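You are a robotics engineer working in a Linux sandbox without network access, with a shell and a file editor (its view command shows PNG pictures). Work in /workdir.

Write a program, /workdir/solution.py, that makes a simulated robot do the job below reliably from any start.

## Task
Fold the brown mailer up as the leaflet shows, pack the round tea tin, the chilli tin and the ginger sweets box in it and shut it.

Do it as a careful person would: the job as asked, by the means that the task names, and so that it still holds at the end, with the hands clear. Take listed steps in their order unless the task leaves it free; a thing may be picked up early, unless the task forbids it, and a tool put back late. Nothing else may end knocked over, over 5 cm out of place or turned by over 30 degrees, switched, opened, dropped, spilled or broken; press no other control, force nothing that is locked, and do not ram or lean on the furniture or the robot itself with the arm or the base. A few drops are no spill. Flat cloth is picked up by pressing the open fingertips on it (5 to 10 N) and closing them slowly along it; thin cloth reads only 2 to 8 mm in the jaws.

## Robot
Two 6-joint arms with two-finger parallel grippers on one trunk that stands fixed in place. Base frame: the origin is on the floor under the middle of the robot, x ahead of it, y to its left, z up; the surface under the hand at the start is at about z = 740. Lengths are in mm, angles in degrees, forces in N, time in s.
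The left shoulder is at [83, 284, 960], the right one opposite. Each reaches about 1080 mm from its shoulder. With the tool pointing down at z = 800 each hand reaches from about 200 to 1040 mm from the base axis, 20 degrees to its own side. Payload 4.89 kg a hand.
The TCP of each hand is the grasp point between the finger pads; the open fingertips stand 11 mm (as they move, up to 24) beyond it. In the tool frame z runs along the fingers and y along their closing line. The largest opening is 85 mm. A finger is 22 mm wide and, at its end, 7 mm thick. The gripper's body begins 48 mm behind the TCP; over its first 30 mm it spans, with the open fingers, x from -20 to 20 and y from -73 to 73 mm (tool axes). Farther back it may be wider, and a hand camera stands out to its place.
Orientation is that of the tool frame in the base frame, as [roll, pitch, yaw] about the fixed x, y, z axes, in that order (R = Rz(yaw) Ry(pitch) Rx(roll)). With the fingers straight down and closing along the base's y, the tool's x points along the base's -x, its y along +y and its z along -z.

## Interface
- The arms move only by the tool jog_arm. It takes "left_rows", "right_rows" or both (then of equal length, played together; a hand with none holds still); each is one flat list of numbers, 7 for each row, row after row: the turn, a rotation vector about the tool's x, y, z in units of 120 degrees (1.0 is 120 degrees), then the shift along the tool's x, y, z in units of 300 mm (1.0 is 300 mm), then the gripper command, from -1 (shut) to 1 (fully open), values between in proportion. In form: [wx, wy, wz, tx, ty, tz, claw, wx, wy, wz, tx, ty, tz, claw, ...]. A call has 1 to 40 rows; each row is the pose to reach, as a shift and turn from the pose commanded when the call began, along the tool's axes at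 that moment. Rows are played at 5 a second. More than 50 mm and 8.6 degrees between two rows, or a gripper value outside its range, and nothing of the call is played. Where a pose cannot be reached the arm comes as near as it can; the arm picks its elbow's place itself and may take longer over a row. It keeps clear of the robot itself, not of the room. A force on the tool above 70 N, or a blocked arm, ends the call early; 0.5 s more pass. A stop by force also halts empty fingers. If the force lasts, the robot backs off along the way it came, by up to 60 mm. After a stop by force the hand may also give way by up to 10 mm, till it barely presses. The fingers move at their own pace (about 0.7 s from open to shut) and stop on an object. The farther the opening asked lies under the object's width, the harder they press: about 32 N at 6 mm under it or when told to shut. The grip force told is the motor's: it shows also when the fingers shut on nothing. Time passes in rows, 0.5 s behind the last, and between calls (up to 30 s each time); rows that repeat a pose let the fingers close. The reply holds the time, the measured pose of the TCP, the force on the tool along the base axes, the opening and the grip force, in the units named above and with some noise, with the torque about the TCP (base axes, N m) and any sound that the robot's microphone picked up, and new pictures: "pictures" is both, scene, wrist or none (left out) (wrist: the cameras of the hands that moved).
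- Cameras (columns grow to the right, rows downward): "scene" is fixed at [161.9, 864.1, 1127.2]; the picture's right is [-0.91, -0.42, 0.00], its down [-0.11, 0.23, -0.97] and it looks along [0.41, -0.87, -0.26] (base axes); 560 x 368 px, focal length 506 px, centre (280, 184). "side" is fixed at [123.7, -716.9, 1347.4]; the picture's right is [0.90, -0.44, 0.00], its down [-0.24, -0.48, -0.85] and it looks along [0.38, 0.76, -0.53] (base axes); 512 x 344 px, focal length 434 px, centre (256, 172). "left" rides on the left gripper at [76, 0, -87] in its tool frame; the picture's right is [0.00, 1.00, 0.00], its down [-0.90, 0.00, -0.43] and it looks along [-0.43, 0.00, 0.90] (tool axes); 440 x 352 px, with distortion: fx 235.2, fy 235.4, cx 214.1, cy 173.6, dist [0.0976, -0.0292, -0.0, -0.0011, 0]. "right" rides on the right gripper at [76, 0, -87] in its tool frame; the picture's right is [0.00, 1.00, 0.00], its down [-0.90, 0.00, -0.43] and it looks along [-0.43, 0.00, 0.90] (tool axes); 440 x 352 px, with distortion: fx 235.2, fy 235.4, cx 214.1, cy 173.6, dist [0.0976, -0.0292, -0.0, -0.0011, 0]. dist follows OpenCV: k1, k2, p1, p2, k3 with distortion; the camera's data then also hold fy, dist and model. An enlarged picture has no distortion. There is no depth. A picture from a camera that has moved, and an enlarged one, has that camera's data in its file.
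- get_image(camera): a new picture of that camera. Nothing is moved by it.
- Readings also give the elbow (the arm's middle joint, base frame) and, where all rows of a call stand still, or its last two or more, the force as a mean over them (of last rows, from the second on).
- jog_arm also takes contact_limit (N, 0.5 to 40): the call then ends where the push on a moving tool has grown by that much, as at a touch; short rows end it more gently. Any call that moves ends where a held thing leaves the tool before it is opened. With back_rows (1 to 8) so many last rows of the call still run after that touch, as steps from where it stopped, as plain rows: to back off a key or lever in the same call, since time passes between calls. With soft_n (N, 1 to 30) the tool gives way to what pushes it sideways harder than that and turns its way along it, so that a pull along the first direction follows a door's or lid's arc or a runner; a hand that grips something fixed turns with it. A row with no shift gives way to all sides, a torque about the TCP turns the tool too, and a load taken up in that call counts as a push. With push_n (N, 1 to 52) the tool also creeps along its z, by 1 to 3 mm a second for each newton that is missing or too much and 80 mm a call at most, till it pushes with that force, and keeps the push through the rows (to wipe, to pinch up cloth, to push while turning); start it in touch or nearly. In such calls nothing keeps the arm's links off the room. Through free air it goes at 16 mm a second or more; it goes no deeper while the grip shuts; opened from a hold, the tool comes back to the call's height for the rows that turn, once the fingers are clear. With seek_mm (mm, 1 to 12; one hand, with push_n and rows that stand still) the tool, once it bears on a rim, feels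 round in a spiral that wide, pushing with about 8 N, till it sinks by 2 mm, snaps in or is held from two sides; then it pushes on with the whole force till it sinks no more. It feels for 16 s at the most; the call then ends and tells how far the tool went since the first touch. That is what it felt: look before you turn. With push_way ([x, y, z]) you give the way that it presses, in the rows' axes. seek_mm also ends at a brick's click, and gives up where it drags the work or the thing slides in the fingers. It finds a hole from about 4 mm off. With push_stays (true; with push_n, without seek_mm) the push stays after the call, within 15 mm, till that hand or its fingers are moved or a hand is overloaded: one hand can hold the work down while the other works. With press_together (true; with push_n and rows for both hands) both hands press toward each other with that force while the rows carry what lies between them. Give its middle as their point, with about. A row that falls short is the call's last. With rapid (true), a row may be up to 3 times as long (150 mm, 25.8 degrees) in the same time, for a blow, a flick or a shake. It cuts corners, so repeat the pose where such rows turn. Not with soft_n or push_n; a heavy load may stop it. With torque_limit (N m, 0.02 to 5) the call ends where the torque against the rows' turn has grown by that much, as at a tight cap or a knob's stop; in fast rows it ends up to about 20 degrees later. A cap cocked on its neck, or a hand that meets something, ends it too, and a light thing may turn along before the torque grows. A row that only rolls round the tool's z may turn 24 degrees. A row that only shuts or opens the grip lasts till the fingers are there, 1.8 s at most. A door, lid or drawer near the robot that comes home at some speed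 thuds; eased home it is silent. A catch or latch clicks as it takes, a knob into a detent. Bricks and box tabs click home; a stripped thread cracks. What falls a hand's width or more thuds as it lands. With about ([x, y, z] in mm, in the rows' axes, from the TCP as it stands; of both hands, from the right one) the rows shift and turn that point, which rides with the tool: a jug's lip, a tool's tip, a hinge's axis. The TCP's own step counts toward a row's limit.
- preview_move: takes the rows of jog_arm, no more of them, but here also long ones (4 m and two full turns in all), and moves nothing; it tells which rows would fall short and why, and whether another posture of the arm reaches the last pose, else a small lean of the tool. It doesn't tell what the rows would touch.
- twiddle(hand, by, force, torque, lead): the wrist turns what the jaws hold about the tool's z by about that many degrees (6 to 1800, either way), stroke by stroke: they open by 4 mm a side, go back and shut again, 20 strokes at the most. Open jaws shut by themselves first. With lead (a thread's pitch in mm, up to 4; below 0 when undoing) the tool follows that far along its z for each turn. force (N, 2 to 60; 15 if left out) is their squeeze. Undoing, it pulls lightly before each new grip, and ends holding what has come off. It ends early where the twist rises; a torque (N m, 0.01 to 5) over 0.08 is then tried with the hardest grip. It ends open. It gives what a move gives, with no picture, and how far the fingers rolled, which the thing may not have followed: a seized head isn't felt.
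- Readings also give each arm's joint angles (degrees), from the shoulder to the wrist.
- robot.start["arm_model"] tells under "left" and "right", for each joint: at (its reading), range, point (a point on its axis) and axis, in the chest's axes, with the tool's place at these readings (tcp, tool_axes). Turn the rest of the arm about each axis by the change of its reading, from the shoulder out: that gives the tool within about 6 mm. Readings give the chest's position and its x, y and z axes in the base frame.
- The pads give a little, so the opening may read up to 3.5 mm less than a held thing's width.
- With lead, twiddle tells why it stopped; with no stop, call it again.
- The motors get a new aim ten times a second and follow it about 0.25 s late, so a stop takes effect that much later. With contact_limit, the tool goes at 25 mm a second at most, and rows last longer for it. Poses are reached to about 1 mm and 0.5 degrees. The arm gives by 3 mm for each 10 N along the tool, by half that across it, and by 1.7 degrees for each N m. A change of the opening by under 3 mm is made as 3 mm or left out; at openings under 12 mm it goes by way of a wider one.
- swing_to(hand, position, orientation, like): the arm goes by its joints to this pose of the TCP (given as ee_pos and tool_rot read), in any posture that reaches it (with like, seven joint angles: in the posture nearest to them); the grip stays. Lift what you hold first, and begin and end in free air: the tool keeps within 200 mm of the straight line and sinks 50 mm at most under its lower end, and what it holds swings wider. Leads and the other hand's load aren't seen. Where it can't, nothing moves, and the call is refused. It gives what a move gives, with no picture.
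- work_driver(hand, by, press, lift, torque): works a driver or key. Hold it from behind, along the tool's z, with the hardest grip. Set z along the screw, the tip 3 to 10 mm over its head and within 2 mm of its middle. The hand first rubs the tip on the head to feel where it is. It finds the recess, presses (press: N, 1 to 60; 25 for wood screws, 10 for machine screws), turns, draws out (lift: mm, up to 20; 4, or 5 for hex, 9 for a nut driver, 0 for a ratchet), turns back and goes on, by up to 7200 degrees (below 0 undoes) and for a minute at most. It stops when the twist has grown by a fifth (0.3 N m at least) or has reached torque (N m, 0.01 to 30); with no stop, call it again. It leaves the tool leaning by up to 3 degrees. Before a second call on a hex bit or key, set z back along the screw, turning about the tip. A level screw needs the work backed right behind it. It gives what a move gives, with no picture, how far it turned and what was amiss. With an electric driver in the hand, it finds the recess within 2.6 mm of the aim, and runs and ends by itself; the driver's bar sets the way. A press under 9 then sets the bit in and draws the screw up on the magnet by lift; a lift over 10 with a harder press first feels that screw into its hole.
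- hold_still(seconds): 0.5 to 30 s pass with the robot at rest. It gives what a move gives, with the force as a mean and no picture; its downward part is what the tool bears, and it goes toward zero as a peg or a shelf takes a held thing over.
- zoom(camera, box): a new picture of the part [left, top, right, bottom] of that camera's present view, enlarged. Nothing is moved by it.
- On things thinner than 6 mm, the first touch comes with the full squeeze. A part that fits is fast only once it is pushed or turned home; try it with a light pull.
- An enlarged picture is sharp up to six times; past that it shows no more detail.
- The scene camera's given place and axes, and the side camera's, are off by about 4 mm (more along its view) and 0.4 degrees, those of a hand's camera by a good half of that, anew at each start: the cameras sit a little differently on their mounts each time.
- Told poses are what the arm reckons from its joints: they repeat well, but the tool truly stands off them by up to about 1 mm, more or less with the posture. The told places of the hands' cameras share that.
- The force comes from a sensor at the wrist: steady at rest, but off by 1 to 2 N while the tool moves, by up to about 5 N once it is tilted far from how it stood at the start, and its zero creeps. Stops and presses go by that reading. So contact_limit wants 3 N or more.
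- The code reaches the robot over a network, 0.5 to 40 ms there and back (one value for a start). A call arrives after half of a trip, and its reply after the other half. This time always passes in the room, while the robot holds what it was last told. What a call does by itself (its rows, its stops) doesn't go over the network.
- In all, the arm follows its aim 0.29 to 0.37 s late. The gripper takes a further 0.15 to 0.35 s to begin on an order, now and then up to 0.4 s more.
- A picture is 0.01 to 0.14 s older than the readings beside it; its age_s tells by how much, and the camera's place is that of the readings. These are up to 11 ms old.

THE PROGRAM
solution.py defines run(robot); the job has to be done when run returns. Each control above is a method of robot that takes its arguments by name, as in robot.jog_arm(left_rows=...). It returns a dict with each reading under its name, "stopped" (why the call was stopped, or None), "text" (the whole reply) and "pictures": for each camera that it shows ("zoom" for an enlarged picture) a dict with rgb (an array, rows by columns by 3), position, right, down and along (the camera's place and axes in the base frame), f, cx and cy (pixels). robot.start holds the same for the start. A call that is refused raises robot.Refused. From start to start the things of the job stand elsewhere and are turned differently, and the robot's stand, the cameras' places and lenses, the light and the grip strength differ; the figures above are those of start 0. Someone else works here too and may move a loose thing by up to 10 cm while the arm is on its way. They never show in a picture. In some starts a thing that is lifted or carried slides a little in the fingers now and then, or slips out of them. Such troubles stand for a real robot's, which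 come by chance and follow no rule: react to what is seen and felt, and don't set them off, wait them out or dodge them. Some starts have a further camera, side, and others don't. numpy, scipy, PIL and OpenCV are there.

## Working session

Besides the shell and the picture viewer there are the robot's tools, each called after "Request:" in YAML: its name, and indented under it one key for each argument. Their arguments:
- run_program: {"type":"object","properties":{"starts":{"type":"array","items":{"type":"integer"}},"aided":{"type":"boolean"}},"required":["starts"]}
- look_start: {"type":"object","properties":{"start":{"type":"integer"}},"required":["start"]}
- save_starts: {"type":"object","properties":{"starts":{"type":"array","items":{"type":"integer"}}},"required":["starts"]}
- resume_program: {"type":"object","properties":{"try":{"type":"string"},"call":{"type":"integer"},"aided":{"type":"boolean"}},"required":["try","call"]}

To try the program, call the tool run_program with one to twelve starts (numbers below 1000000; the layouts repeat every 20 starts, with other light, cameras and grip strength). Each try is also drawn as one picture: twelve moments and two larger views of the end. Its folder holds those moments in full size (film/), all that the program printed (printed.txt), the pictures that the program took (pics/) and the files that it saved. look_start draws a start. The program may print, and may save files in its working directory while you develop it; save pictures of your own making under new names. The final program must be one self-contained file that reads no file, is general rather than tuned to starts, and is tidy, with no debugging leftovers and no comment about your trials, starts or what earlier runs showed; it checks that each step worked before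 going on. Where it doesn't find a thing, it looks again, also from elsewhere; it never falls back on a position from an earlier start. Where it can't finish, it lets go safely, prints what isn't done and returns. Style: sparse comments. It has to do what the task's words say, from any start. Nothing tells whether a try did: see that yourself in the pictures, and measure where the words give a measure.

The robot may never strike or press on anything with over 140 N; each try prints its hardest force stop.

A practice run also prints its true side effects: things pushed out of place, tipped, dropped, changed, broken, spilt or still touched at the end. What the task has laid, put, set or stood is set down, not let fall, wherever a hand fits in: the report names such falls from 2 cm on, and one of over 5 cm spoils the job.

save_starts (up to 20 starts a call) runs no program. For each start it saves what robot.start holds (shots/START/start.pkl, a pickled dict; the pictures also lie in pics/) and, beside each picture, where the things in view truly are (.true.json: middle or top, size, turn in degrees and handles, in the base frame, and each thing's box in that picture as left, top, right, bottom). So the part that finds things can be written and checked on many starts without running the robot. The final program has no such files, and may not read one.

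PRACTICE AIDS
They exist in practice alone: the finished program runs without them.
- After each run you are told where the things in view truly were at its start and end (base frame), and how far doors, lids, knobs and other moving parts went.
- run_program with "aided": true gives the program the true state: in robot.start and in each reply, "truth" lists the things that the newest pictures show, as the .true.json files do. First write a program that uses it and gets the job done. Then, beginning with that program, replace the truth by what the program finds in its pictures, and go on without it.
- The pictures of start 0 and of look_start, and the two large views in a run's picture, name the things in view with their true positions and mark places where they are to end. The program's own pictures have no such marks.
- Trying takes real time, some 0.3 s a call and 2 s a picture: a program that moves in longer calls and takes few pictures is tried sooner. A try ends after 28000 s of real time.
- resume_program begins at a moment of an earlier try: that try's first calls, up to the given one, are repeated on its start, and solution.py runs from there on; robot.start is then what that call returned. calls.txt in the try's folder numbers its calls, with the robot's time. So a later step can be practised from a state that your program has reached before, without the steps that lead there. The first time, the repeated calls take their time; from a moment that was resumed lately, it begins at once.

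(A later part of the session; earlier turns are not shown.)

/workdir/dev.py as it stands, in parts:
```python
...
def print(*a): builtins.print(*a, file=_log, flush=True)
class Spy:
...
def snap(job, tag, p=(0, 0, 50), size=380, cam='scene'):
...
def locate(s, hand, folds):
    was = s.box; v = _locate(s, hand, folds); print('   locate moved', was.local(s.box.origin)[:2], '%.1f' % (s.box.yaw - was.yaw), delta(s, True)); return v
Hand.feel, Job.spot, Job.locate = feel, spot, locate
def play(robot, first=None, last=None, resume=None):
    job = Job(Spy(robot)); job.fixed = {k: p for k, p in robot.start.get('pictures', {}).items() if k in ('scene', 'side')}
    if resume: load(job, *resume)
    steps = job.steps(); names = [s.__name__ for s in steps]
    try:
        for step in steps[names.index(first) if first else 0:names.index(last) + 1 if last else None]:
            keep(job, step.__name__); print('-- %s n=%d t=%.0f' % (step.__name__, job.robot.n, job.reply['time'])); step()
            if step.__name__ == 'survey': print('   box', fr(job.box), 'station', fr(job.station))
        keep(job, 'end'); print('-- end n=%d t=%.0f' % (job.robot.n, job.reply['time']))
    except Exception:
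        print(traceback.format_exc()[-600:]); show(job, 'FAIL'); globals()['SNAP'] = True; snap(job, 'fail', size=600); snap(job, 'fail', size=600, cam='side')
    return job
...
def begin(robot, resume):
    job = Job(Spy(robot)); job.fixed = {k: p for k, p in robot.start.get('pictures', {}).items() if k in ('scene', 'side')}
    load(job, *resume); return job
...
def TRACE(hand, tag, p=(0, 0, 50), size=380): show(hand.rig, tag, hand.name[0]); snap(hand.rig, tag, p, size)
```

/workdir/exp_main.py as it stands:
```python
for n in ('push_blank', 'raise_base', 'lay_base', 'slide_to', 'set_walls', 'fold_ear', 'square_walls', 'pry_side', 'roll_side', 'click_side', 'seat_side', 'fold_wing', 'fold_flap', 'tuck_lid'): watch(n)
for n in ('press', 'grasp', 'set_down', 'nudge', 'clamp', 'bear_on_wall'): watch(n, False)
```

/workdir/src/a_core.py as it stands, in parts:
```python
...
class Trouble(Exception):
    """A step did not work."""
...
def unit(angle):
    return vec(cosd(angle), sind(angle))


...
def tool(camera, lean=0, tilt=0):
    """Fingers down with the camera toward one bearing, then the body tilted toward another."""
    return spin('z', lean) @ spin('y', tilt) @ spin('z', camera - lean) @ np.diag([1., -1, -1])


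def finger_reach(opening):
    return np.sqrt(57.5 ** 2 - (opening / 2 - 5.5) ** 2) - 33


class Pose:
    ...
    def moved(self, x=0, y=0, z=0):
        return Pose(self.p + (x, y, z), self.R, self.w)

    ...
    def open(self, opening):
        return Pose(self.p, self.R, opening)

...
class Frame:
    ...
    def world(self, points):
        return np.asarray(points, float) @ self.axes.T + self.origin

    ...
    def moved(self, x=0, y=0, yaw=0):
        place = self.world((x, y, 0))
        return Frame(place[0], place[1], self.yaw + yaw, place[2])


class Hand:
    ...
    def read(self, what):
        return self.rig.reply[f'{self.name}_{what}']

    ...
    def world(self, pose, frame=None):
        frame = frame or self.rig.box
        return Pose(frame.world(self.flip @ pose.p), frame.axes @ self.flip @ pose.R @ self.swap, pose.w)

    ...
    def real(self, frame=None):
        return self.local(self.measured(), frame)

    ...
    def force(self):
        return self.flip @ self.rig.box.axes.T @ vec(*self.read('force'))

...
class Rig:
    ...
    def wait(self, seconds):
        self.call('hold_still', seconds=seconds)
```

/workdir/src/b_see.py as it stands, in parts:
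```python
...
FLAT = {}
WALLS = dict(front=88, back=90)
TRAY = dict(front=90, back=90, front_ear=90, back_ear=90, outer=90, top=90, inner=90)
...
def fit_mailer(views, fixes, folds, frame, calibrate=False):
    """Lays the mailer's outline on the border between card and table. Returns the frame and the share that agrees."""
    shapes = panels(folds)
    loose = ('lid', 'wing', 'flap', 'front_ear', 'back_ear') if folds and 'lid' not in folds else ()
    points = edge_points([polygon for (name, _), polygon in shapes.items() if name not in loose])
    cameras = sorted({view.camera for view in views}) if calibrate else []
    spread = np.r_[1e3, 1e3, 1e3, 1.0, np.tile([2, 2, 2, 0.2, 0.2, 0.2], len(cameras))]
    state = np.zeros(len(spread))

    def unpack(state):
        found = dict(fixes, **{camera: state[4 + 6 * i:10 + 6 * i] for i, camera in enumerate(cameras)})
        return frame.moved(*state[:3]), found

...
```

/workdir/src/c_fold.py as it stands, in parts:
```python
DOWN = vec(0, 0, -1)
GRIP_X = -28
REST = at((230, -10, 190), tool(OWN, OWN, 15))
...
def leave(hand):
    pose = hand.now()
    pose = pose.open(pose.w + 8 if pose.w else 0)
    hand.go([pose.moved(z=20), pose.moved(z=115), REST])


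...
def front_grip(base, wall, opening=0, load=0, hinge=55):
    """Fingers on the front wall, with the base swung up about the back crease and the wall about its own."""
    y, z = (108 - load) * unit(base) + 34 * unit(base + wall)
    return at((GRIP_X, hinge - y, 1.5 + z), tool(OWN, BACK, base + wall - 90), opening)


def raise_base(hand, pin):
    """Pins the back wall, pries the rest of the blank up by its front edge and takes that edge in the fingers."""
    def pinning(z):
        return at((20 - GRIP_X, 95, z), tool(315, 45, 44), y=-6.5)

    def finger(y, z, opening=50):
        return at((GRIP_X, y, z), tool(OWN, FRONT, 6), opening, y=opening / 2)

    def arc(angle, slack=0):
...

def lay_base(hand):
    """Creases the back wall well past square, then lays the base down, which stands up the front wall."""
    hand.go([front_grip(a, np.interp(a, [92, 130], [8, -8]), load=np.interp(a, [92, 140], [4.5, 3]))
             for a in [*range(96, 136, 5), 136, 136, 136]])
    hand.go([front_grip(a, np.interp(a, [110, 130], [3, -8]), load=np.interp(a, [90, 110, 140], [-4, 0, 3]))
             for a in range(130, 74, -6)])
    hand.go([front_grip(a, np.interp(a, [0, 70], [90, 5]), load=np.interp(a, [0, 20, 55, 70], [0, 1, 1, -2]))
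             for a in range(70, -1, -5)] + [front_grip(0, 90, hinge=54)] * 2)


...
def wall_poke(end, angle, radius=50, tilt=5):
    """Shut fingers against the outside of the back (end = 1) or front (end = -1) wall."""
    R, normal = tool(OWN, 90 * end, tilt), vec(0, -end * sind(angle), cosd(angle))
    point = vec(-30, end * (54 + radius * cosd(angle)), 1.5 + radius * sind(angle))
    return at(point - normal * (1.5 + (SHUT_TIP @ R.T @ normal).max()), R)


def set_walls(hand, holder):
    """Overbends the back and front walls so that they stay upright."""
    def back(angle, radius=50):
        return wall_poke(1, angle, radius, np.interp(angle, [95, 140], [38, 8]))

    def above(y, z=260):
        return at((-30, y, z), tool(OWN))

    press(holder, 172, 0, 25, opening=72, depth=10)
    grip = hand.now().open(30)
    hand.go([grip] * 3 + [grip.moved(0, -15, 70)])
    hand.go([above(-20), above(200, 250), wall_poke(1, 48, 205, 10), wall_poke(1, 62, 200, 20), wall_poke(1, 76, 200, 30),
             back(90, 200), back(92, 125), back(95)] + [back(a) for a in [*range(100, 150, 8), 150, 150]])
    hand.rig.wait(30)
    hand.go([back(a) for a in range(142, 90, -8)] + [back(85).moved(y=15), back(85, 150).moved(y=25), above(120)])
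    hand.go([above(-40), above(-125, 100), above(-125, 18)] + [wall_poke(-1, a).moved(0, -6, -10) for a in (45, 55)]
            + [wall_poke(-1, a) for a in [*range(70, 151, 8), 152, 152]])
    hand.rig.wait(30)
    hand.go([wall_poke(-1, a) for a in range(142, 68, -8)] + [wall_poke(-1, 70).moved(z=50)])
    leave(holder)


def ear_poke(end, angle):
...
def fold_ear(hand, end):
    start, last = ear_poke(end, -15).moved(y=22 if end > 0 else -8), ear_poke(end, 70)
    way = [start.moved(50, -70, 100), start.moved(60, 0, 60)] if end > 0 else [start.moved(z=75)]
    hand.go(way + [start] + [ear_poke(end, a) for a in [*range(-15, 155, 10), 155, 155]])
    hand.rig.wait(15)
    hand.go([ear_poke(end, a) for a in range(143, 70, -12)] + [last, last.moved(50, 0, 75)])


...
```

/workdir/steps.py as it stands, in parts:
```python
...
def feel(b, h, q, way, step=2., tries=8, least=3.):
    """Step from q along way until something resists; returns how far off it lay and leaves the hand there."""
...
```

```bash
cd /workdir && python3 - <<'EOF'
p='src/c_fold.py'; s=open(p).read()
a=s.index('def raise_base'); b=s.index('def lay_base')
s=s[:a]+'''def lift_front(hand):
    """Pries the blank up by its front edge till the crease sets, then again from under that edge, and grips it."""
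    def finger(y, z, opening=50):
        return at((GRIP_X, y, z), tool(OWN, FRONT, 6), opening, y=opening / 2)

    def prying(angle, slack=0):
        y, z = (166.7 - np.interp(angle, [0, 8, 25, 60], [2, 3, 4, 8]) + slack) * unit(angle)
        return finger(54 - y, floor + z)

    def lifting(angle):
        y, z = (166.7 - np.interp(angle, [30, 50], [3, 0])) * unit(angle)
        return finger(54 - y, floor + z - np.interp(angle, [3, 14, 30], [7, 16, 24]), np.interp(angle, [15, 45, 70], [70, 50, 25]))

    hand.go([finger(-96, 120), finger(-96, 12)])
    depth = hand.feel(finger(-96, 7), DOWN)
    if depth is None:
        raise Trouble('the blank was not felt')
    floor = 3.7 - depth
    hand.go([finger(-96, 8), finger(-120, 8)])
    edge = hand.feel(finger(-119, floor), vec(0, 1, 0), least=3.5)
    if edge is not None:
        hand.rig.box = hand.rig.box.moved(y=edge - 6.3)
        hand.go([prying(a) for a in range(0, 58, 3)], step=15)
        hand.go([prying(a, np.interp(a, [10, 35, 57], [12, 12, 2])) for a in range(51, 8, -6)] + [lifting(3).moved(y=-13)] * 2)
    TRACE(hand, 'rest')
    hand.go([lifting(a) for a in range(3, 73, 3)] + [front_grip(70, 20, 20)] + [front_grip(70, 20)] * 4)
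    return hand.read('opening') > 1.5


def raise_base(hand, pin):
    """Pins the back wall and swings the rest of the blank up about its crease."""
    def pinning(z):
        return at((20 - GRIP_X, 95, z), tool(315, 45, 44), y=-6.5)

    pin.go([pinning(120), pinning(14)])
    pin.go(pinning(-8), step=5)
    if not any(lift_front(hand) for _ in range(3)):
        raise Trouble('the front wall could not be lifted')
    hand.go([front_grip(a, f, load=load) for a, f, load in ((76, 16, 1.5), (82, 12, 3), (88, 9, 4.5), (92, 8, 4.5))])
    pin.go([pinning(20), pinning(40).moved(40, 30), pinning(150).moved(160, 30), REST.moved(z=30)])


'''+s[b:]
s=s.replace('''150, 150]])
    hand.rig.wait(30)
''','''150, 150]])
    TRACE(hand, 'bover'); hand.rig.wait(30); TRACE(hand, 'bheld')
''').replace('''152, 152]])
    hand.rig.wait(30)
''','''152, 152]])
    TRACE(hand, 'fover'); hand.rig.wait(30); TRACE(hand, 'fheld')
''')
open(p,'w').write(s)
EOF
cat exp_main.py > exp.py; echo "def main(robot): play(robot, 'stand_walls', None, ('052', 'stand_walls'))" >> exp.py; sed -n 120,147p steps.py
```

```text
def wall_push(t, a, r, tilt):
    """Shut fingers against the outside of the back (t = 1) or front (t = -1) wall, folded by a."""
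    R = tool(0, 90 * t, tilt); n = A(0, -t * sind(a), cosd(a)); k = TIP @ R.T
    return at(A(-30, t * (54 + r * cosd(a)), 1.5 + r * sind(a)) - n * (1.5 + (k @ n).max()), R)
def overfold(b, top=150, hold=30):
    b.stage('backpush')
    press(b, -1, (-172, 0), 25, 72, z=-10)
    b.go(right=[wall_grip(0, 90, 30, yh=54)] * 3 + [wall_grip(0, 90, 30, yh=54) + A(0, -15, 70)])
    b.snap('scene', 'letgo', (0, 0, 80), 400)
    B = lambda a, r=50: wall_push(1, a, r, np.interp(a, [95, 140], [38, 8]))
    b.go(right=[at((0, -20, 260), tool(0)), at((-30, 200, 250), tool(0)), wall_push(1, 48, 205, 10), wall_push(1, 62, 200, 20), wall_push(1, 76, 200, 30), B(90, 200), B(92, 125), B(95)])
    b.snap('scene', 'behind', (0, 0, 80), 400)
    b.go(right=[B(a) for a in np.arange(100, top, 8)] + [B(top)] * 2); b.show('top')
    b.wait(hold); b.show('held'); b.snap('scene', 'bover', (0, 0, 60), 400)
    b.go(right=[B(a) for a in np.arange(top - 8, 90, -8)] + [B(85) + A(0, 15, 0), B(85, 150) + A(0, 25, 0), at((-30, 120, 260), tool(0))])
    b.stage('frontpush')
    F = lambda a, r=50: wall_push(-1, a, r, 5)
    b.go(right=[at((-30, -40, 260), tool(0)), at((-30, -125, 100), tool(0)), at((-30, -125, 18), tool(0))] + [F(a) + A(0, -6, -10) for a in (45, 55)] + [F(a) for a in np.arange(70, top + 1, 8)] + [F(top + 2)] * 2); b.show('top')
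    b.wait(hold); b.show('held'); b.snap('scene', 'fover', (0, 0, 60), 400)
    b.go(right=[F(a) for a in np.arange(top - 8, 68, -8)] + [up(F(70), 50)])
    unpress(b, -1)
    b.snap('scene', 'walls', (0, 0, 60), 400)
def grip_front(b):
    G = lambda w, z=0, y=0: wall_grip(0, 90, w, yh=54) + A(0, y, z)
    b.go(right=[G(56, 65, -10)] * 2 + [G(56, 4, -10), G(44, 3, -6), G(30, 2, -3), G(16, 1)] + [G(0)] * 5); b.show('grip', 'r')
def drop_front(b):
    G = lambda w, z=0: wall_grip(0, 90, w, yh=54) + A(0, 0, z)
    b.go(right=[G(30)] * 4 + [G(30, 65), home(1)])
```

Request:
resume_program:
  try: "052_start16"
  call: 81
  aided: true

```text
start 16: the program ran to its end; ended at 325 s after 55 calls; force stops 1, the hardest at 70 N; side effects: parcel is still touched; parcel left front ear is still touched; picture: runs/056_start16/film.png
truly, at the start (base frame, mm): brown mailer middle [359.0, -289.0, 741.0], turned -71.0 degrees; round tea tin middle [299.0, -29.0, 751.0], turned 169.0 degrees; brown mailer inside top [362.0, -288.0, 743.0], turned -71.0 degrees; chilli tin middle [398.0, 8.0, 752.0], turned -73.0 degrees; ginger sweets box middle [502.0, -30.0, 750.0], turned 119.0 degrees; mailer leaflet middle [750.0, -261.0, 873.0], turned -96.0 degrees; brown mailer tuck flap middle [590.0, -212.0, 741.0], turned to -0.0 degrees (shut 90.0, open 0.0); brown mailer left lid wing middle [485.0, -143.0, 741.0], turned to 0.0 degrees (shut 90.0, open 0.0); brown mailer right back ear middle [471.0, -366.0, 741.0], turned to 0.0 degrees (shut 90.0, open 0.0); brown mailer right inner wall middle [417.0, -463.0, 741.0], turned to 0.0 degrees (shut 90.0, open 0.0); brown mailer right lid wing middle [547.0, -330.0, 741.0], turned to 0.0 degrees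 (shut 90.0, open 0.0); brown mailer right wall top middle [407.0, -432.0, 741.0], turned to 0.0 degrees (shut 90.0, open 0.0); brown mailer right outer wall middle [396.0, -401.0, 741.0], turned to -0.0 degrees (shut 90.0, open 0.0); brown mailer lid middle [516.0, -237.0, 741.0], turned to -0.0 degrees (shut 90.0, open 0.0); brown mailer back wall middle [438.0, -263.0, 741.0], turned to -0.0 degrees (shut 90.0, open 0.0); brown mailer right front ear middle [315.0, -418.0, 741.0], turned to -0.0 degrees (shut 90.0, open 0.0)
truly, at the end (base frame, mm): brown mailer middle [475.0, -144.0, 741.0], turned -86.0 degrees; round tea tin middle [451.0, 180.0, 751.0], turned 168.0 degrees; brown mailer inside top [479.0, -143.0, 743.0], turned -86.0 degrees; chilli tin middle [370.0, 170.0, 752.0], turned -73.0 degrees; ginger sweets box middle [641.0, 90.0, 750.0], turned -180.0 degrees; brown mailer left front ear middle [399.0, -41.0, 766.0], turned to -11.5 degrees (shut 90.0, open 0.0); brown mailer front wall middle [411.0, -149.0, 769.0], turned to 69.8 degrees (shut 90.0, open 0.0); brown mailer right outer wall middle [484.0, -261.0, 742.0], turned to 0.1 degrees (shut 90.0, open 0.0); brown mailer back wall middle [535.0, -139.0, 771.0], turned to 78.4 degrees (shut 90.0, open 0.0); brown mailer right front ear middle [416.0, -257.0, 766.0], turned to -10.1 degrees (shut 90.0, open 0.0); brown mailer right back ear middle [547.0, -247.0, 768.0], turned to -8.9 degrees (shut 90.0, open 0.0); brown mailer right wall top middle [487.0, -294.0, 742.0], turned to 0.0 degrees (shut 90.0, open 0.0); brown mailer left outer wall middle [466.0, -26.0, 742.0], turned to 0.2 degrees (shut 90.0, open 0.0); brown mailer left wall top middle [464.0, 7.0, 742.0], turned to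 -0.7 degrees (shut 90.0, open 0.0); brown mailer left inner wall middle [462.0, 39.0, 742.0], turned to 0.6 degrees (shut 90.0, open 0.0); brown mailer lid middle [551.0, -138.0, 851.0], turned to 0.8 degrees (shut 90.0, open 0.0)
truly, parts that move: brown mailer tuck flap turns from 90 (shut) to 0 (open) degrees: -0 at the start, -0 to 0.1 on the way, 0.1 at the end; brown mailer left lid wing turns from 90 (shut) to 0 (open) degrees: 0 at the start, 0 to 0.8 on the way, 0.7 at the end; brown mailer right back ear turns from 90 (shut) to 0 (open) degrees: 0 at the start, -8.9 to 0 on the way, -8.9 at the end; brown mailer right inner wall turns from 90 (shut) to 0 (open) degrees: 0 at the start, 0 to 0 on the way, 0 at the end; brown mailer right lid wing turns from 90 (shut) to 0 (open) degrees: 0 at the start, 0 to 0 on the way, 0 at the end; brown mailer right wall top turns from 90 (shut) to 0 (open) degrees: 0 at the start, 0 to 0.1 on the way, 0 at the end; brown mailer right outer wall turns from 90 (shut) to 0 (open) degrees: -0 at the start, -0.1 to 1 on the way, 0.1 at the end; brown mailer lid turns from 90 (shut) to 0 (open) degrees: -0 at the start, -0 to 1.8 on the way, 0.8 at the end
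```

```bash
cd /workdir && ./L; ./M 3 0.7 bover bheld fover fheld set_walls rest
```

```text
/workdir/runs/056_start16
-- stand_walls n=81 t=126
   feel [0.0 0.0 -1.0] 4.3
   feel [0.0 1.0 0.0] 7.6
[97] rest | r [-27.9 -88.5 5.0] F[0.9 0.5 1.4] w71
   <98 rest> box[1.8 -1.1 -0.1 3.0], back 3
[101] raise_base r | r [-28.4 64.3 141.1] F[1.6 -1.3 5.7] w3
   <102 raise_baser> box[1.9 56.0 -0.1 92.0], back 92, front 8
[105] lay_base r | r [-27.8 -54.7 35.6] F[0.4 0.7 1.5] w3
   <106 lay_baser> box[1.9 -0.1 -0.1 1.0], back 58, front 88
[107] slide_to r | r [-27.8 -54.4 35.7] F[0.3 -1.0 1.4] w3
   <108 slide_tor> 
[110] press l | l [161.4 0.6 6.7] F[-1.0 -3.3 29.6] w75
[112] bover | r [-29.5 15.9 34.6] F[2.2 7.6 9.3] w0
   <113 bover> back 141, front 51, Lback ear -7
[114] bheld | r [-29.8 13.5 32.2] F[1.3 3.1 5.1] w0
   <115 bheld> back 145, Lback ear -21
[117] fover | r [-30.0 -12.8 31.3] F[-0.3 -7.2 9.0] w0
   <118 fover> box[2.0 3.7 1.2 0.0], back 85, front 144, Lback ear -9, Lfront ear -15, Rfront ear -15
[119] fheld | r [-30.1 -12.1 30.3] F[-0.7 -4.2 6.2] w0
   <120 fheld> Lfront ear -23, Rfront ear -23
[122] set_walls r | r [-29.9 -85.8 91.9] F[-0.4 0.3 -0.6] w0
   <123 set_wallsr> front 70, Lfront ear -10, Rfront ear -10
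   fit (475.6,-142.1,-85.8) share 0.60 
   locate moved [0.2 5.4] 1.3 box[1.8 -0.7 -0.2 0.0]
-- fold_ears n=127 t=290
[129] press r | r [40.3 -9.5 6.2] F[-0.6 -6.9 27.5] w0
[132] fold_ear l | l [155.8 27.8 91.6] F[0.1 0.1 -0.6] w0
   <133 fold_earl> back 78, Lback ear 91, Rback ear -9
  [134] ['stopped in row 8 (left hand): the force on the tool passed its limit at 70 N (the readings are from after the stop); the commanded pose is now the measured one']
) for a in [*range(-15, 155, 10), 155, 155]])
    ~~~~~~~^^^^^^^^^^^^^^^^^^^^^^^^^^^^^^^^^^^^^^^^^^^^^^^^^^^^^^^^^^^^^^^^^^^^^^^^^^^^^^
  File "sol.py", line 153, in go
    played, why = self.play(rows[:40], **options)
                  ~~~~~~~~~^^^^^^^^^^^^^^^^^^^^^^
  File "sol.py", line 176, in play
    raise Trouble(f'the {self.name} arm was stopped: {self.rig.reply["stopped"] or "out of reach"}')
Trouble: the left arm was stopped: stopped in row 8 (left hand): the force on the tool passed its limit at 70 N (the readings are from after the stop); the commanded pose is now the measured one

[134] FAIL | l [117.5 -85.7 45.0] F[1.1 -0.8 2.4] w0 | r [40.7 -8.6 6.7] F[-1.2 -0.1 1.9] w0
   <135 fail> 
   <136 fail> 
```

View /workdir/v/m.png

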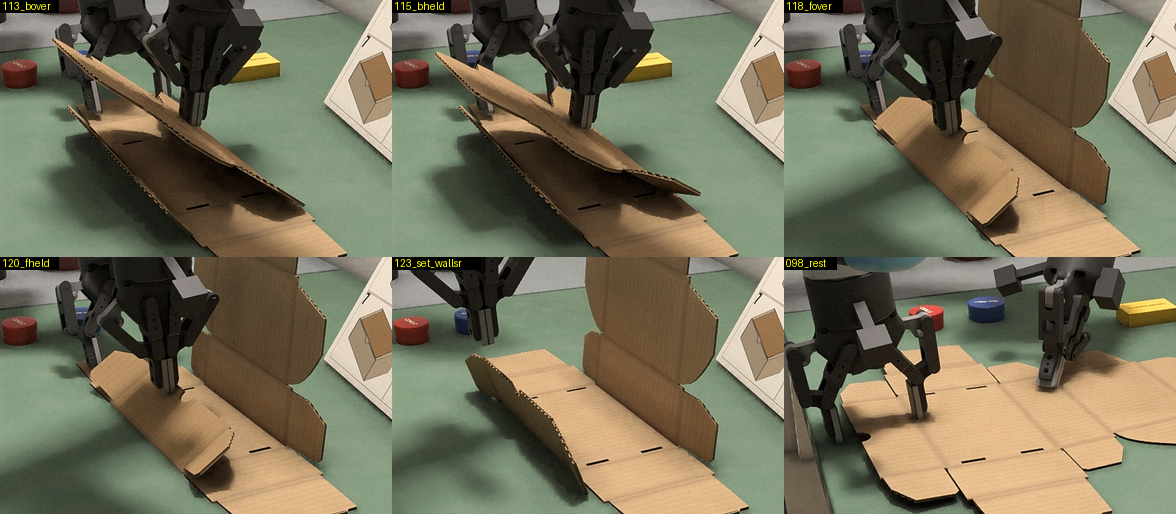

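```bash
cd /workdir && cat > exp.py <<'EOF'
def main(robot):
    job = begin(robot, ('056', 'fold_ears')); hand = job.right; job.box = job.station
    job.left.aim = job.left.world(at((172, 0, -10), tool(OWN, OWN, 25), 72, x=11)); hand.aim = hand.world(wall_poke(-1, 152)); job.robot.n = 120
    for aa in ([142, 134], [126, 118], [110, 102], [94], [86], [78], [70]):
        hand.go([wall_poke(-1, a) for a in aa]); TRACE(hand, 'a%d' % aa[-1], (-30, -50, 40), 200)
    hand.go(hand.now().moved(z=50)); TRACE(hand, 'up', (-30, -50, 40), 200)
    job.wait(20); TRACE(hand, 'later', (-30, -50, 40), 200)
EOF
```

```text
(no output)
```

Request:
resume_program:
  try: "056_start16"
  call: 120
  aided: true

```text
start 16: the program ran to its end; ended at 304 s after 18 calls; force stops 0; side effects: parcel left inner is still touched; picture: runs/057_start16/film.png
truly, at the start (base frame, mm): brown mailer middle [359.0, -289.0, 741.0], turned -71.0 degrees; round tea tin middle [299.0, -29.0, 751.0], turned 169.0 degrees; brown mailer inside top [362.0, -288.0, 743.0], turned -71.0 degrees; chilli tin middle [398.0, 8.0, 752.0], turned -73.0 degrees; ginger sweets box middle [502.0, -30.0, 750.0], turned 119.0 degrees; mailer leaflet middle [750.0, -261.0, 873.0], turned -96.0 degrees; brown mailer tuck flap middle [590.0, -212.0, 741.0], turned to -0.0 degrees (shut 90.0, open 0.0); brown mailer left lid wing middle [485.0, -143.0, 741.0], turned to 0.0 degrees (shut 90.0, open 0.0); brown mailer right back ear middle [471.0, -366.0, 741.0], turned to 0.0 degrees (shut 90.0, open 0.0); brown mailer right inner wall middle [417.0, -463.0, 741.0], turned to 0.0 degrees (shut 90.0, open 0.0); brown mailer right lid wing middle [547.0, -330.0, 741.0], turned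 to 0.0 degrees (shut 90.0, open 0.0); brown mailer right wall top middle [407.0, -432.0, 741.0], turned to 0.0 degrees (shut 90.0, open 0.0); brown mailer right outer wall middle [396.0, -401.0, 741.0], turned to -0.0 degrees (shut 90.0, open 0.0); brown mailer lid middle [516.0, -237.0, 741.0], turned to -0.0 degrees (shut 90.0, open 0.0); brown mailer back wall middle [438.0, -263.0, 741.0], turned to -0.0 degrees (shut 90.0, open 0.0); brown mailer right front ear middle [315.0, -418.0, 741.0], turned to -0.0 degrees (shut 90.0, open 0.0)
truly, at the end (base frame, mm): brown mailer middle [475.0, -144.0, 742.0], turned -86.0 degrees; round tea tin middle [451.0, 180.0, 751.0], turned 168.0 degrees; brown mailer inside top [479.0, -143.0, 743.0], turned -86.0 degrees; chilli tin middle [370.0, 170.0, 752.0], turned -73.0 degrees; ginger sweets box middle [641.0, 90.0, 750.0], turned -180.0 degrees; brown mailer left inner wall middle [461.0, 39.0, 741.0], turned to 0.9 degrees (shut 90.0, open 0.0); brown mailer left wall top middle [464.0, 7.0, 741.0], turned to -0.8 degrees (shut 90.0, open 0.0); brown mailer left outer wall middle [466.0, -26.0, 741.0], turned to -0.0 degrees (shut 90.0, open 0.0); brown mailer left back ear middle [527.0, -31.0, 769.0], turned to -8.9 degrees (shut 90.0, open 0.0); brown mailer left front ear middle [399.0, -41.0, 767.0], turned to -10.1 degrees (shut 90.0, open 0.0); brown mailer front wall middle [411.0, -148.0, 769.0], turned to 70.2 degrees (shut 90.0, open 0.0); brown mailer left lid wing middle [530.0, -41.0, 853.0], turned to 0.7 degrees (shut 90.0, open 0.0); brown mailer lid middle [538.0, -139.0, 853.0], turned to 0.9 degrees (shut 90.0, open 0.0); brown mailer right front ear middle [415.0, -257.0, 767.0], turned to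 -10.1 degrees (shut 90.0, open 0.0); brown mailer back wall middle [531.0, -140.0, 771.0], turned to 84.8 degrees (shut 90.0, open 0.0); brown mailer tuck flap middle [543.0, -139.0, 931.0], turned to 0.1 degrees (shut 90.0, open 0.0)
truly, parts that move: brown mailer tuck flap turns from 90 (shut) to 0 (open) degrees: -0 at the start, -0 to 0.1 on the way, 0.1 at the end; brown mailer left lid wing turns from 90 (shut) to 0 (open) degrees: 0 at the start, 0 to 0.8 on the way, 0.7 at the end; brown mailer right back ear turns from 90 (shut) to 0 (open) degrees: 0 at the start, 0 to 0 on the way, 0 at the end; brown mailer right inner wall turns from 90 (shut) to 0 (open) degrees: 0 at the start, 0 to 0 on the way, 0 at the end; brown mailer right lid wing turns from 90 (shut) to 0 (open) degrees: 0 at the start, 0 to 0 on the way, 0 at the end; brown mailer right wall top turns from 90 (shut) to 0 (open) degrees: 0 at the start, 0 to 0 on the way, -0 at the end; brown mailer right outer wall turns from 90 (shut) to 0 (open) degrees: -0 at the start, -0.1 to 1 on the way, -0 at the end; brown mailer lid turns from 90 (shut) to 0 (open) degrees: -0 at the start, -0 to 1.8 on the way, 0.9 at the end
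```

```bash
cd /workdir && ./L; ./M 3 0.6
```

```text
/workdir/runs/057_start16
[121] a134 | r [-29.7 -23.9 40.9] F[0.5 0.1 0.8] w0
   <122 a134> box[2.0 4.7 1.2 0.0], front 130
[123] a118 | r [-29.6 -38.5 49.7] F[1.0 0.7 1.7] w0
   <124 a118> front 113
[125] a102 | r [-29.7 -55.6 53.3] F[0.9 0.8 3.8] w0
   <126 a102> front 95
[127] a94 | r [-29.7 -64.1 53.4] F[2.6 0.4 4.6] w0
   <128 a94> front 87
[129] a86 | r [-29.6 -71.9 52.3] F[1.9 -0.6 7.1] w0
   <130 a86> front 80
[131] a78 | r [-29.3 -80.1 50.0] F[2.6 -2.4 10.0] w0
   <132 a78> front 71
[133] a70 | r [-29.2 -87.1 46.6] F[4.4 -4.9 12.1] w0
   <134 a70> front 64
[135] up | r [-29.9 -86.5 92.3] F[-0.2 0.4 -0.3] w0
   <136 up> front 70
[137] later | r [-30.0 -86.4 92.4] F[-0.1 0.4 -0.3] w0
   <138 later> 
```

View /workdir/v/m.png

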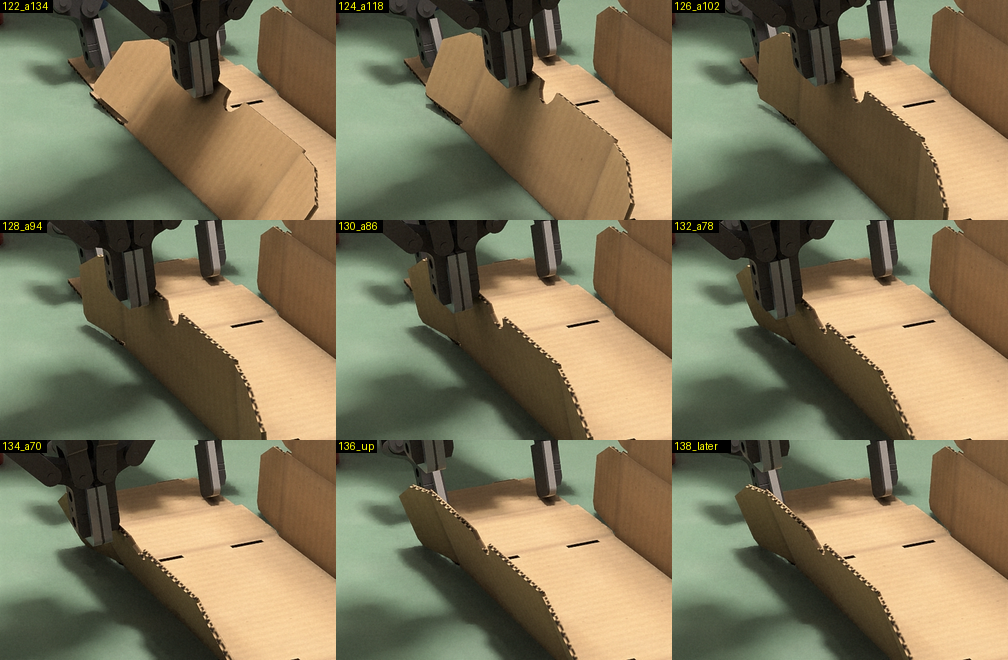

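```bash
cd /workdir && python3 - <<'EOF'
p='src/c_fold.py'; s=open(p).read()
s=s.replace("TRACE(hand, 'bover'); hand.rig.wait(30); TRACE(hand, 'bheld')","hand.rig.wait(30)").replace("TRACE(hand, 'fover'); hand.rig.wait(30); TRACE(hand, 'fheld')","hand.rig.wait(30)").replace("    TRACE(hand, 'rest')\n","")
s=s.replace("hand.go([wall_poke(-1, a) for a in range(142, 68, -8)] + [wall_poke(-1, 70).moved(z=50)])","hand.go([wall_poke(-1, a, r) for a, r in ((142, 50), (132, 51), (120, 54), (108, 58), (96, 64))] + [above(-65, 110)])")
s=s.replace('''    start, last = ear_poke(end, -15).moved(y=22 if end > 0 else -8), ear_poke(end, 70)''','''    start, last = ear_poke(end, -15).moved(y=24 * end), ear_poke(end, 70)''')
open(p,'w').write(s)
p='src/b_see.py'; s=open(p).read()
s=s.replace('''    loose = ('lid', 'wing', 'flap', 'front_ear', 'back_ear') if folds and 'lid' not in folds else ()
''','''    loose = ('lid', 'wing', 'flap', 'front_ear', 'back_ear') * (folds in (WALLS, TRAY)) + ('front', 'back') * (folds == WALLS)
''').replace("WALLS = dict(front=88, back=90)","WALLS = dict(front=84, back=85)")
open(p,'w').write(s)
EOF
cat >> exp_main.py <<'EOF'
EOF
cat exp_main.py > exp.py; cat >> exp.py <<'EOF'
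def main(robot):
    job = begin(robot, ('056', 'fold_ears')); hand = job.right; job.box = job.station
    job.left.aim = job.left.world(at((172, 0, -10), tool(OWN, OWN, 25), 72, x=11)); hand.aim = hand.world(wall_poke(-1, 152)); job.robot.n = 120
    hand.go([wall_poke(-1, a, r) for a, r in ((142, 50), (132, 51), (120, 54), (108, 58), (96, 64))] + [at((-30, -65, 110), tool(OWN))]); TRACE(hand, 'up')
    leave(job.left); job.locate(job.right, WALLS); job.right.go(REST)
    play(robot, 'fold_ears', job=job)
EOF
python3 - <<'EOF'
p='/workdir/dev.py'; s=open(p).read()
s=s.replace("""def play(robot, first=None, last=None, resume=None):
    job = Job(Spy(robot)); job.fixed = {k: p for k, p in robot.start.get('pictures', {}).items() if k in ('scene', 'side')}
""","""def play(robot, first=None, last=None, resume=None, job=None):
    if job is None: job = Job(Spy(robot)); job.fixed = {k: p for k, p in robot.start.get('pictures', {}).items() if k in ('scene', 'side')}
""")
open(p,'w').write(s)
EOF
```

```text
(no output)
```

Request:
resume_program:
  try: "056_start16"
  call: 120
  aided: true

```text
start 16: the program ran to its end; ended at 441 s after 47 calls; force stops 0; side effects: parcel is still touched; parcel right inner is still touched; picture: runs/058_start16/film.png
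truly, at the start (base frame, mm): brown mailer middle [359.0, -289.0, 741.0], turned -71.0 degrees; round tea tin middle [299.0, -29.0, 751.0], turned 169.0 degrees; brown mailer inside top [362.0, -288.0, 743.0], turned -71.0 degrees; chilli tin middle [398.0, 8.0, 752.0], turned -73.0 degrees; ginger sweets box middle [502.0, -30.0, 750.0], turned 119.0 degrees; mailer leaflet middle [750.0, -261.0, 873.0], turned -96.0 degrees; brown mailer tuck flap middle [590.0, -212.0, 741.0], turned to -0.0 degrees (shut 90.0, open 0.0); brown mailer left lid wing middle [485.0, -143.0, 741.0], turned to 0.0 degrees (shut 90.0, open 0.0); brown mailer right back ear middle [471.0, -366.0, 741.0], turned to 0.0 degrees (shut 90.0, open 0.0); brown mailer right inner wall middle [417.0, -463.0, 741.0], turned to 0.0 degrees (shut 90.0, open 0.0); brown mailer right lid wing middle [547.0, -330.0, 741.0], turned to 0.0 degrees (shut 90.0, open 0.0); brown mailer right wall top middle [407.0, -432.0, 741.0], turned to 0.0 degrees (shut 90.0, open 0.0); brown mailer right outer wall middle [396.0, -401.0, 741.0], turned to -0.0 degrees (shut 90.0, open 0.0); brown mailer lid middle [516.0, -237.0, 741.0], turned to -0.0 degrees (shut 90.0, open 0.0); brown mailer back wall middle [438.0, -263.0, 741.0], turned to -0.0 degrees (shut 90.0, open 0.0); brown mailer right front ear middle [315.0, -418.0, 741.0], turned to -0.0 degrees (shut 90.0, open 0.0)
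truly, at the end (base frame, mm): brown mailer middle [477.0, -144.0, 741.0], turned -86.0 degrees; round tea tin middle [451.0, 180.0, 751.0], turned 168.0 degrees; brown mailer inside top [481.0, -144.0, 743.0], turned -86.0 degrees; chilli tin middle [370.0, 170.0, 752.0], turned -73.0 degrees; ginger sweets box middle [641.0, 90.0, 750.0], turned -180.0 degrees; brown mailer right inner wall middle [490.0, -327.0, 741.0], turned to -0.0 degrees (shut 90.0, open 0.0); brown mailer right wall top middle [488.0, -295.0, 741.0], turned to 0.0 degrees (shut 90.0, open 0.0); brown mailer left front ear middle [439.0, -62.0, 771.0], turned to 89.1 degrees (shut 90.0, open 0.0); brown mailer left back ear middle [503.0, -58.0, 771.0], turned to 90.8 degrees (shut 90.0, open 0.0); brown mailer front wall middle [422.0, -148.0, 771.0], turned to 87.7 degrees (shut 90.0, open 0.0); brown mailer right outer wall middle [485.0, -262.0, 741.0], turned to -0.0 degrees (shut 90.0, open 0.0); brown mailer left outer wall middle [468.0, -27.0, 742.0], turned to 0.1 degrees (shut 90.0, open 0.0); brown mailer back wall middle [532.0, -140.0, 771.0], turned to 86.2 degrees (shut 90.0, open 0.0); brown mailer right back ear middle [515.0, -226.0, 771.0], turned to 90.3 degrees (shut 90.0, open 0.0); brown mailer right front ear middle [451.0, -230.0, 771.0], turned to 93.4 degrees (shut 90.0, open 0.0); brown mailer left wall top middle [466.0, 6.0, 742.0], turned to -0.7 degrees (shut 90.0, open 0.0)
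truly, parts that move: brown mailer tuck flap turns from 90 (shut) to 0 (open) degrees: -0 at the start, -0 to 0.1 on the way, 0.1 at the end; brown mailer left lid wing turns from 90 (shut) to 0 (open) degrees: 0 at the start, 0 to 0.7 on the way, 0.3 at the end; brown mailer right back ear turns from 90 (shut) to 0 (open) degrees: 0 at the start, -8.9 to 151.1 on the way, 90.3 at the end; brown mailer right inner wall turns from 90 (shut) to 0 (open) degrees: 0 at the start, 0 to 0 on the way, -0 at the end; brown mailer right lid wing turns from 90 (shut) to 0 (open) degrees: 0 at the start, 0 to 0 on the way, 0 at the end; brown mailer right wall top turns from 90 (shut) to 0 (open) degrees: 0 at the start, 0 to 0.1 on the way, 0 at the end; brown mailer right outer wall turns from 90 (shut) to 0 (open) degrees: -0 at the start, -0 to 0.1 on the way, -0 at the end; brown mailer lid turns from 90 (shut) to 0 (open) degrees: -0 at the start, -0.5 to 0.9 on the way, -0.5 at the end
```

```bash
cd /workdir && ./L
```

```text
/workdir/runs/058_start16
[121] up | r [-29.8 -65.6 109.9] F[0.1 -0.3 -0.4] w0
   <122 up> box[2.0 4.7 1.2 0.0], front 87
   fit (475.2,-142.2,-85.9) share 0.86 
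   locate moved [0.3 5.1] 1.3 box[1.7 -0.4 -0.1 0.0]
-- fold_ears n=127 t=289
[129] press r | r [40.1 -9.5 6.2] F[-1.3 -5.5 27.3] w0
[132] fold_ear l | l [155.4 28.3 91.9] F[0.3 0.0 -0.4] w0
   <133 fold_earl> back 79, Lback ear 91, Rback ear -9
[136] fold_ear l | l [157.9 -27.7 87.9] F[-0.2 0.3 0.0] w0
   <137 fold_earl> front 82, Lfront ear 89
[140] press l | l [39.5 -8.0 6.2] F[3.6 -4.3 23.8] w0
[144] fold_ear r | r [156.0 26.9 92.1] F[-1.4 0.9 -2.4] w0
   <145 fold_earr> Rback ear 90
[148] fold_ear r | r [158.1 -28.3 88.4] F[-0.6 -0.1 -2.1] w0
   <149 fold_earr> Rfront ear 93
[151] square_walls r | r [64.8 -91.3 90.5] F[-0.0 -0.2 -0.9] w0
   <152 square_wallsr> box[1.9 1.6 -0.1 0.0], back 86, front 88
-- roll_sides n=152 t=423
   feel [0.0 0.0 -1.0] 1.6
   feel [-1.0 0.0 0.0] None
Traceback (most recent call last):
  File "dev.py", line 80, in play
    keep(job, step.__name__); print('-- %s n=%d t=%.0f' % (step.__name__, job.robot.n, job.reply['time'])); step()
                                                                                                            ~~~~^^
  File "sol.py", line 984, in roll_sides
    pry_side(hand)
    ~~~~~~~~^^^^^^
  File "dev.py", line 57, in g
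    r = f(hand, *a, **k); job = hand.rig
  File "sol.py", line 623, in pry_side
    raise Trouble('the side edge was not felt')
Trouble: the side edge was not felt

[165] FAIL | l [38.4 -6.4 6.1] F[1.4 -1.8 24.4] w0 | r [182.2 0.5 5.1] F[2.7 -0.3 3.2] w40
   <166 fail> 
   <167 fail> 
```

```bash
cd /workdir && cat > exp.py <<'EOF'
def main(robot):
    job = begin(robot, ('058', 'roll_sides')); hand = job.right
    def finger(x, z): return at((x, 0, z), tool(FRONT, OWN, 5), 40, y=-20)
    def corner():
        q = hand.real(); return q.p + q.R @ vec(0, -20, finger_reach(40))
    hand.go([finger(221, 90), finger(221, 10)])
    for z in (3, 2, 1, 0):
        hand.go([finger(221, z)] * 3); print('z', z, corner(), hand.force(), hand.read('opening'))
    for x in (217, 215, 213, 211, 209):
        hand.go([finger(x, 1.4)] * 3); print('x', x, corner(), hand.force(), hand.read('opening')); snap(job, 'x', (205, 0, 10), 90, 'side')
EOF
```

```text
(no output)
```

Request:
resume_program:
  try: "058_start16"
  call: 32
  aided: true

```text
start 16: the program ran to its end; ended at 67 s after 15 calls; force stops 0; side effects: none; picture: runs/059_start16/film.png
truly, at the start (base frame, mm): brown mailer middle [359.0, -289.0, 741.0], turned -71.0 degrees; round tea tin middle [299.0, -29.0, 751.0], turned 169.0 degrees; brown mailer inside top [362.0, -288.0, 743.0], turned -71.0 degrees; chilli tin middle [398.0, 8.0, 752.0], turned -73.0 degrees; ginger sweets box middle [502.0, -30.0, 750.0], turned 119.0 degrees; mailer leaflet middle [750.0, -261.0, 873.0], turned -96.0 degrees; brown mailer tuck flap middle [590.0, -212.0, 741.0], turned to -0.0 degrees (shut 90.0, open 0.0); brown mailer left lid wing middle [485.0, -143.0, 741.0], turned to 0.0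 degrees (shut 90.0, open 0.0); brown mailer right back ear middle [471.0, -366.0, 741.0], turned to 0.0 degrees (shut 90.0, open 0.0); brown mailer right inner wall middle [417.0, -463.0, 741.0], turned to 0.0 degrees (shut 90.0, open 0.0); brown mailer right lid wing middle [547.0, -330.0, 741.0], turned to 0.0 degrees (shut 90.0, open 0.0); brown mailer right wall top middle [407.0, -432.0, 741.0], turned to 0.0 degrees (shut 90.0, open 0.0); brown mailer right outer wall middle [396.0, -401.0, 741.0], turned to -0.0 degrees (shut 90.0, open 0.0); brown mailer lid middle [516.0, -237.0, 741.0], turned to -0.0 degrees (shut 90.0, open 0.0); brown mailer back wall middle [438.0, -263.0, 741.0], turned to -0.0 degrees (shut 90.0, open 0.0); brown mailer right front ear middle [315.0, -418.0, 741.0], turned to -0.0 degrees (shut 90.0, open 0.0)
truly, at the end (base frame, mm): brown mailer middle [359.0, -289.0, 741.0], turned -71.0 degrees; round tea tin middle [299.0, -29.0, 751.0], turned 169.0 degrees; brown mailer inside top [362.0, -288.0, 743.0], turned -71.0 degrees; chilli tin middle [370.0, 170.0, 752.0], turned -73.0 degrees; ginger sweets box middle [502.0, -30.0, 750.0], turned 119.0 degrees; brown mailer left inner wall middle [300.0, -116.0, 741.0], turned to 0.0 degrees (shut 90.0, open 0.0); brown mailer left wall top middle [311.0, -146.0, 741.0], turned to 0.0 degrees (shut 90.0, open 0.0); brown mailer left outer wall middle [321.0, -177.0, 741.0], turned to -0.0 degrees (shut 90.0, open 0.0); brown mailer left back ear middle [402.0, -160.0, 741.0], turned to 0.0 degrees (shut 90.0, open 0.0); brown mailer left front ear middle [246.0, -212.0, 741.0], turned to -0.0 degrees (shut 90.0, open 0.0); brown mailer left lid wing middle [485.0, -143.0, 741.0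], turned to 0.0 degrees (shut 90.0, open 0.0); tea towel middle [444.0, -729.0, 760.0], its own corners [[447.0, -724.0, 741.0], [365.0, -627.0, 744.0], [507.0, -687.0, 741.0], [431.0, -888.0, 741.0]], 27% lying open; brown mailer back wall middle [438.0, -263.0, 741.0], turned to -0.0 degrees (shut 90.0, open 0.0); brown mailer front wall middle [280.0, -316.0, 741.0], turned to 0.0 degrees (shut 90.0, open 0.0); brown mailer lid middle [516.0, -237.0, 741.0], turned to -0.0 degrees (shut 90.0, open 0.0); brown mailer tuck flap middle [590.0, -212.0, 741.0], turned to -0.0 degrees (shut 90.0, open 0.0)
truly, parts that move: brown mailer tuck flap turns from 90 (shut) to 0 (open) degrees: -0 at the start, -0 to -0 on the way, -0 at the end; brown mailer left lid wing turns from 90 (shut) to 0 (open) degrees: 0 at the start, 0 to 0 on the way, 0 at the end; brown mailer right back ear turns from 90 (shut) to 0 (open) degrees: 0 at the start, 0 to 0 on the way, 0 at the end; brown mailer right inner wall turns from 90 (shut) to 0 (open) degrees: 0 at the start, 0 to 0 on the way, 0 at the end; brown mailer right lid wing turns from 90 (shut) to 0 (open) degrees: 0 at the start, 0 to 0 on the way, 0 at the end; brown mailer right wall top turns from 90 (shut) to 0 (open) degrees: 0 at the start, 0 to 0 on the way, 0 at the end; brown mailer right outer wall turns from 90 (shut) to 0 (open) degrees: -0 at the start, -0 to -0 on the way, -0 at the end; brown mailer lid turns from 90 (shut) to 0 (open) degrees: -0 at the start, -0 to -0 on the way, -0 at the end
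```

```bash
cd /workdir && ./L; head -3 runs/058*/calls.txt; tail -20 runs/058*/calls.txt
```

```text
/workdir/runs/059_start16
z 3 [688.3 16.2 231.6] [0.1 -0.0 0.3] 40.0
z 2 [688.4 17.1 230.5] [0.5 -0.2 0.2] 40.5
z 1 [688.8 17.1 229.6] [0.2 -0.0 0.5] 40.5
z 0 [689.8 16.8 228.8] [0.3 0.1 0.8] 40.5
x 217 [684.8 16.6 229.6] [0.2 0.4 0.3] 40.5
   <159 x> box[138.0 -126.6 14.9 0.0], back -0, front 0, Lback ear 0, Lfront ear -0
x 215 [682.9 16.8 229.7] [0.6 -0.0 0.7] 40.5
   <161 x> 
x 213 [680.6 16.8 228.6] [0.5 0.4 0.2] 40.5
   <163 x> 
x 211 [678.9 17.8 228.7] [0.5 0.6 0.0] 40.5
   <165 x> 
x 209 [677.4 17.5 228.7] [0.5 -0.0 -0.1] 40.5
   <167 x> 
1 1.9 s jog_arm
2 2.8 s jog_arm
3 4.9 s jog_arm
148 410.6 s jog_arm
149 410.6 s zoom
150 417.1 s jog_arm
151 422.6 s jog_arm
152 422.6 s zoom
153 425.2 s jog_arm
154 426.5 s jog_arm
155 427.8 s jog_arm
156 429.1 s jog_arm
157 430.4 s jog_arm
158 431.7 s jog_arm
159 433.0 s jog_arm
160 434.3 s jog_arm
161 435.6 s jog_arm
162 436.9 s jog_arm
163 438.1 s jog_arm
164 439.4 s jog_arm
165 440.8 s jog_arm
166 440.8 s zoom
167 440.9 s zoom
```

Request:
resume_program:
  try: "058_start16"
  call: 152
  aided: true

```text
start 16: the program ran to its end; ended at 438 s after 15 calls; force stops 0; side effects: parcel is still touched; parcel right inner is still touched; picture: runs/060_start16/film.png
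truly, at the start (base frame, mm): brown mailer middle [359.0, -289.0, 741.0], turned -71.0 degrees; round tea tin middle [299.0, -29.0, 751.0], turned 169.0 degrees; brown mailer inside top [362.0, -288.0, 743.0], turned -71.0 degrees; chilli tin middle [398.0, 8.0, 752.0], turned -73.0 degrees; ginger sweets box middle [502.0, -30.0, 750.0], turned 119.0 degrees; mailer leaflet middle [750.0, -261.0, 873.0], turned -96.0 degrees; brown mailer tuck flap middle [590.0, -212.0, 741.0], turned to -0.0 degrees (shut 90.0, open 0.0); brown mailer left lid wing middle [485.0, -143.0, 741.0], turned to 0.0 degrees (shut 90.0, open 0.0); brown mailer right back ear middle [471.0, -366.0, 741.0], turned to 0.0 degrees (shut 90.0, open 0.0); brown mailer right inner wall middle [417.0, -463.0, 741.0], turned to 0.0 degrees (shut 90.0, open 0.0); brown mailer right lid wing middle [547.0, -330.0, 741.0], turned to 0.0 degrees (shut 90.0, open 0.0); brown mailer right wall top middle [407.0, -432.0, 741.0], turned to 0.0 degrees (shut 90.0, open 0.0); brown mailer right outer wall middle [396.0, -401.0, 741.0], turned to -0.0 degrees (shut 90.0, open 0.0); brown mailer lid middle [516.0, -237.0, 741.0], turned to -0.0 degrees (shut 90.0, open 0.0); brown mailer back wall middle [438.0, -263.0, 741.0], turned to -0.0 degrees (shut 90.0, open 0.0); brown mailer right front ear middle [315.0, -418.0, 741.0], turned to -0.0 degrees (shut 90.0, open 0.0)
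truly, at the end (base frame, mm): brown mailer middle [477.0, -144.0, 741.0], turned -86.0 degrees; round tea tin middle [451.0, 180.0, 751.0], turned 168.0 degrees; brown mailer inside top [481.0, -144.0, 743.0], turned -86.0 degrees; chilli tin middle [370.0, 170.0, 752.0], turned -73.0 degrees; ginger sweets box middle [641.0, 90.0, 750.0], turned -180.0 degrees; brown mailer right inner wall middle [490.0, -327.0, 742.0], turned to 0.3 degrees (shut 90.0, open 0.0); brown mailer left front ear middle [439.0, -61.0, 771.0], turned to 89.1 degrees (shut 90.0, open 0.0); brown mailer right wall top middle [488.0, -295.0, 742.0], turned to 0.2 degrees (shut 90.0, open 0.0); brown mailer left back ear middle [503.0, -58.0, 771.0], turned to 90.8 degrees (shut 90.0, open 0.0); brown mailer front wall middle [422.0, -148.0, 771.0], turned to 87.7 degrees (shut 90.0, open 0.0); brown mailer left outer wall middle [468.0, -27.0, 742.0], turned to 0.1 degrees (shut 90.0, open 0.0); brown mailer right outer wall middle [485.0, -262.0, 742.0], turned to 0.2 degrees (shut 90.0, open 0.0); brown mailer back wall middle [532.0, -140.0, 771.0], turned to 86.2 degrees (shut 90.0, open 0.0); brown mailer left wall top middle [466.0, 6.0, 742.0], turned to -0.7 degrees (shut 90.0, open 0.0); brown mailer right back ear middle [515.0, -226.0, 771.0], turned to 90.3 degrees (shut 90.0, open 0.0); brown mailer right front ear middle [451.0, -230.0, 771.0], turned to 93.4 degrees (shut 90.0, open 0.0)
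truly, parts that move: brown mailer tuck flap turns from 90 (shut) to 0 (open) degrees: -0 at the start, -0 to 0.1 on the way, 0.1 at the end; brown mailer left lid wing turns from 90 (shut) to 0 (open) degrees: 0 at the start, 0 to 0.7 on the way, 0.3 at the end; brown mailer right back ear turns from 90 (shut) to 0 (open) degrees: 0 at the start, -8.9 to 151.1 on the way, 90.3 at the end; brown mailer right inner wall turns from 90 (shut) to 0 (open) degrees: 0 at the start, 0 to 0.3 on the way, 0.3 at the end; brown mailer right lid wing turns from 90 (shut) to 0 (open) degrees: 0 at the start, 0 to 0 on the way, 0 at the end; brown mailer right wall top turns from 90 (shut) to 0 (open) degrees: 0 at the start, 0 to 0.2 on the way, 0.2 at the end; brown mailer right outer wall turns from 90 (shut) to 0 (open) degrees: -0 at the start, -0 to 0.2 on the way, 0.2 at the end; brown mailer lid turns from 90 (shut) to 0 (open) degrees: -0 at the start, -0.5 to 0.9 on the way, -0.5 at the end
```

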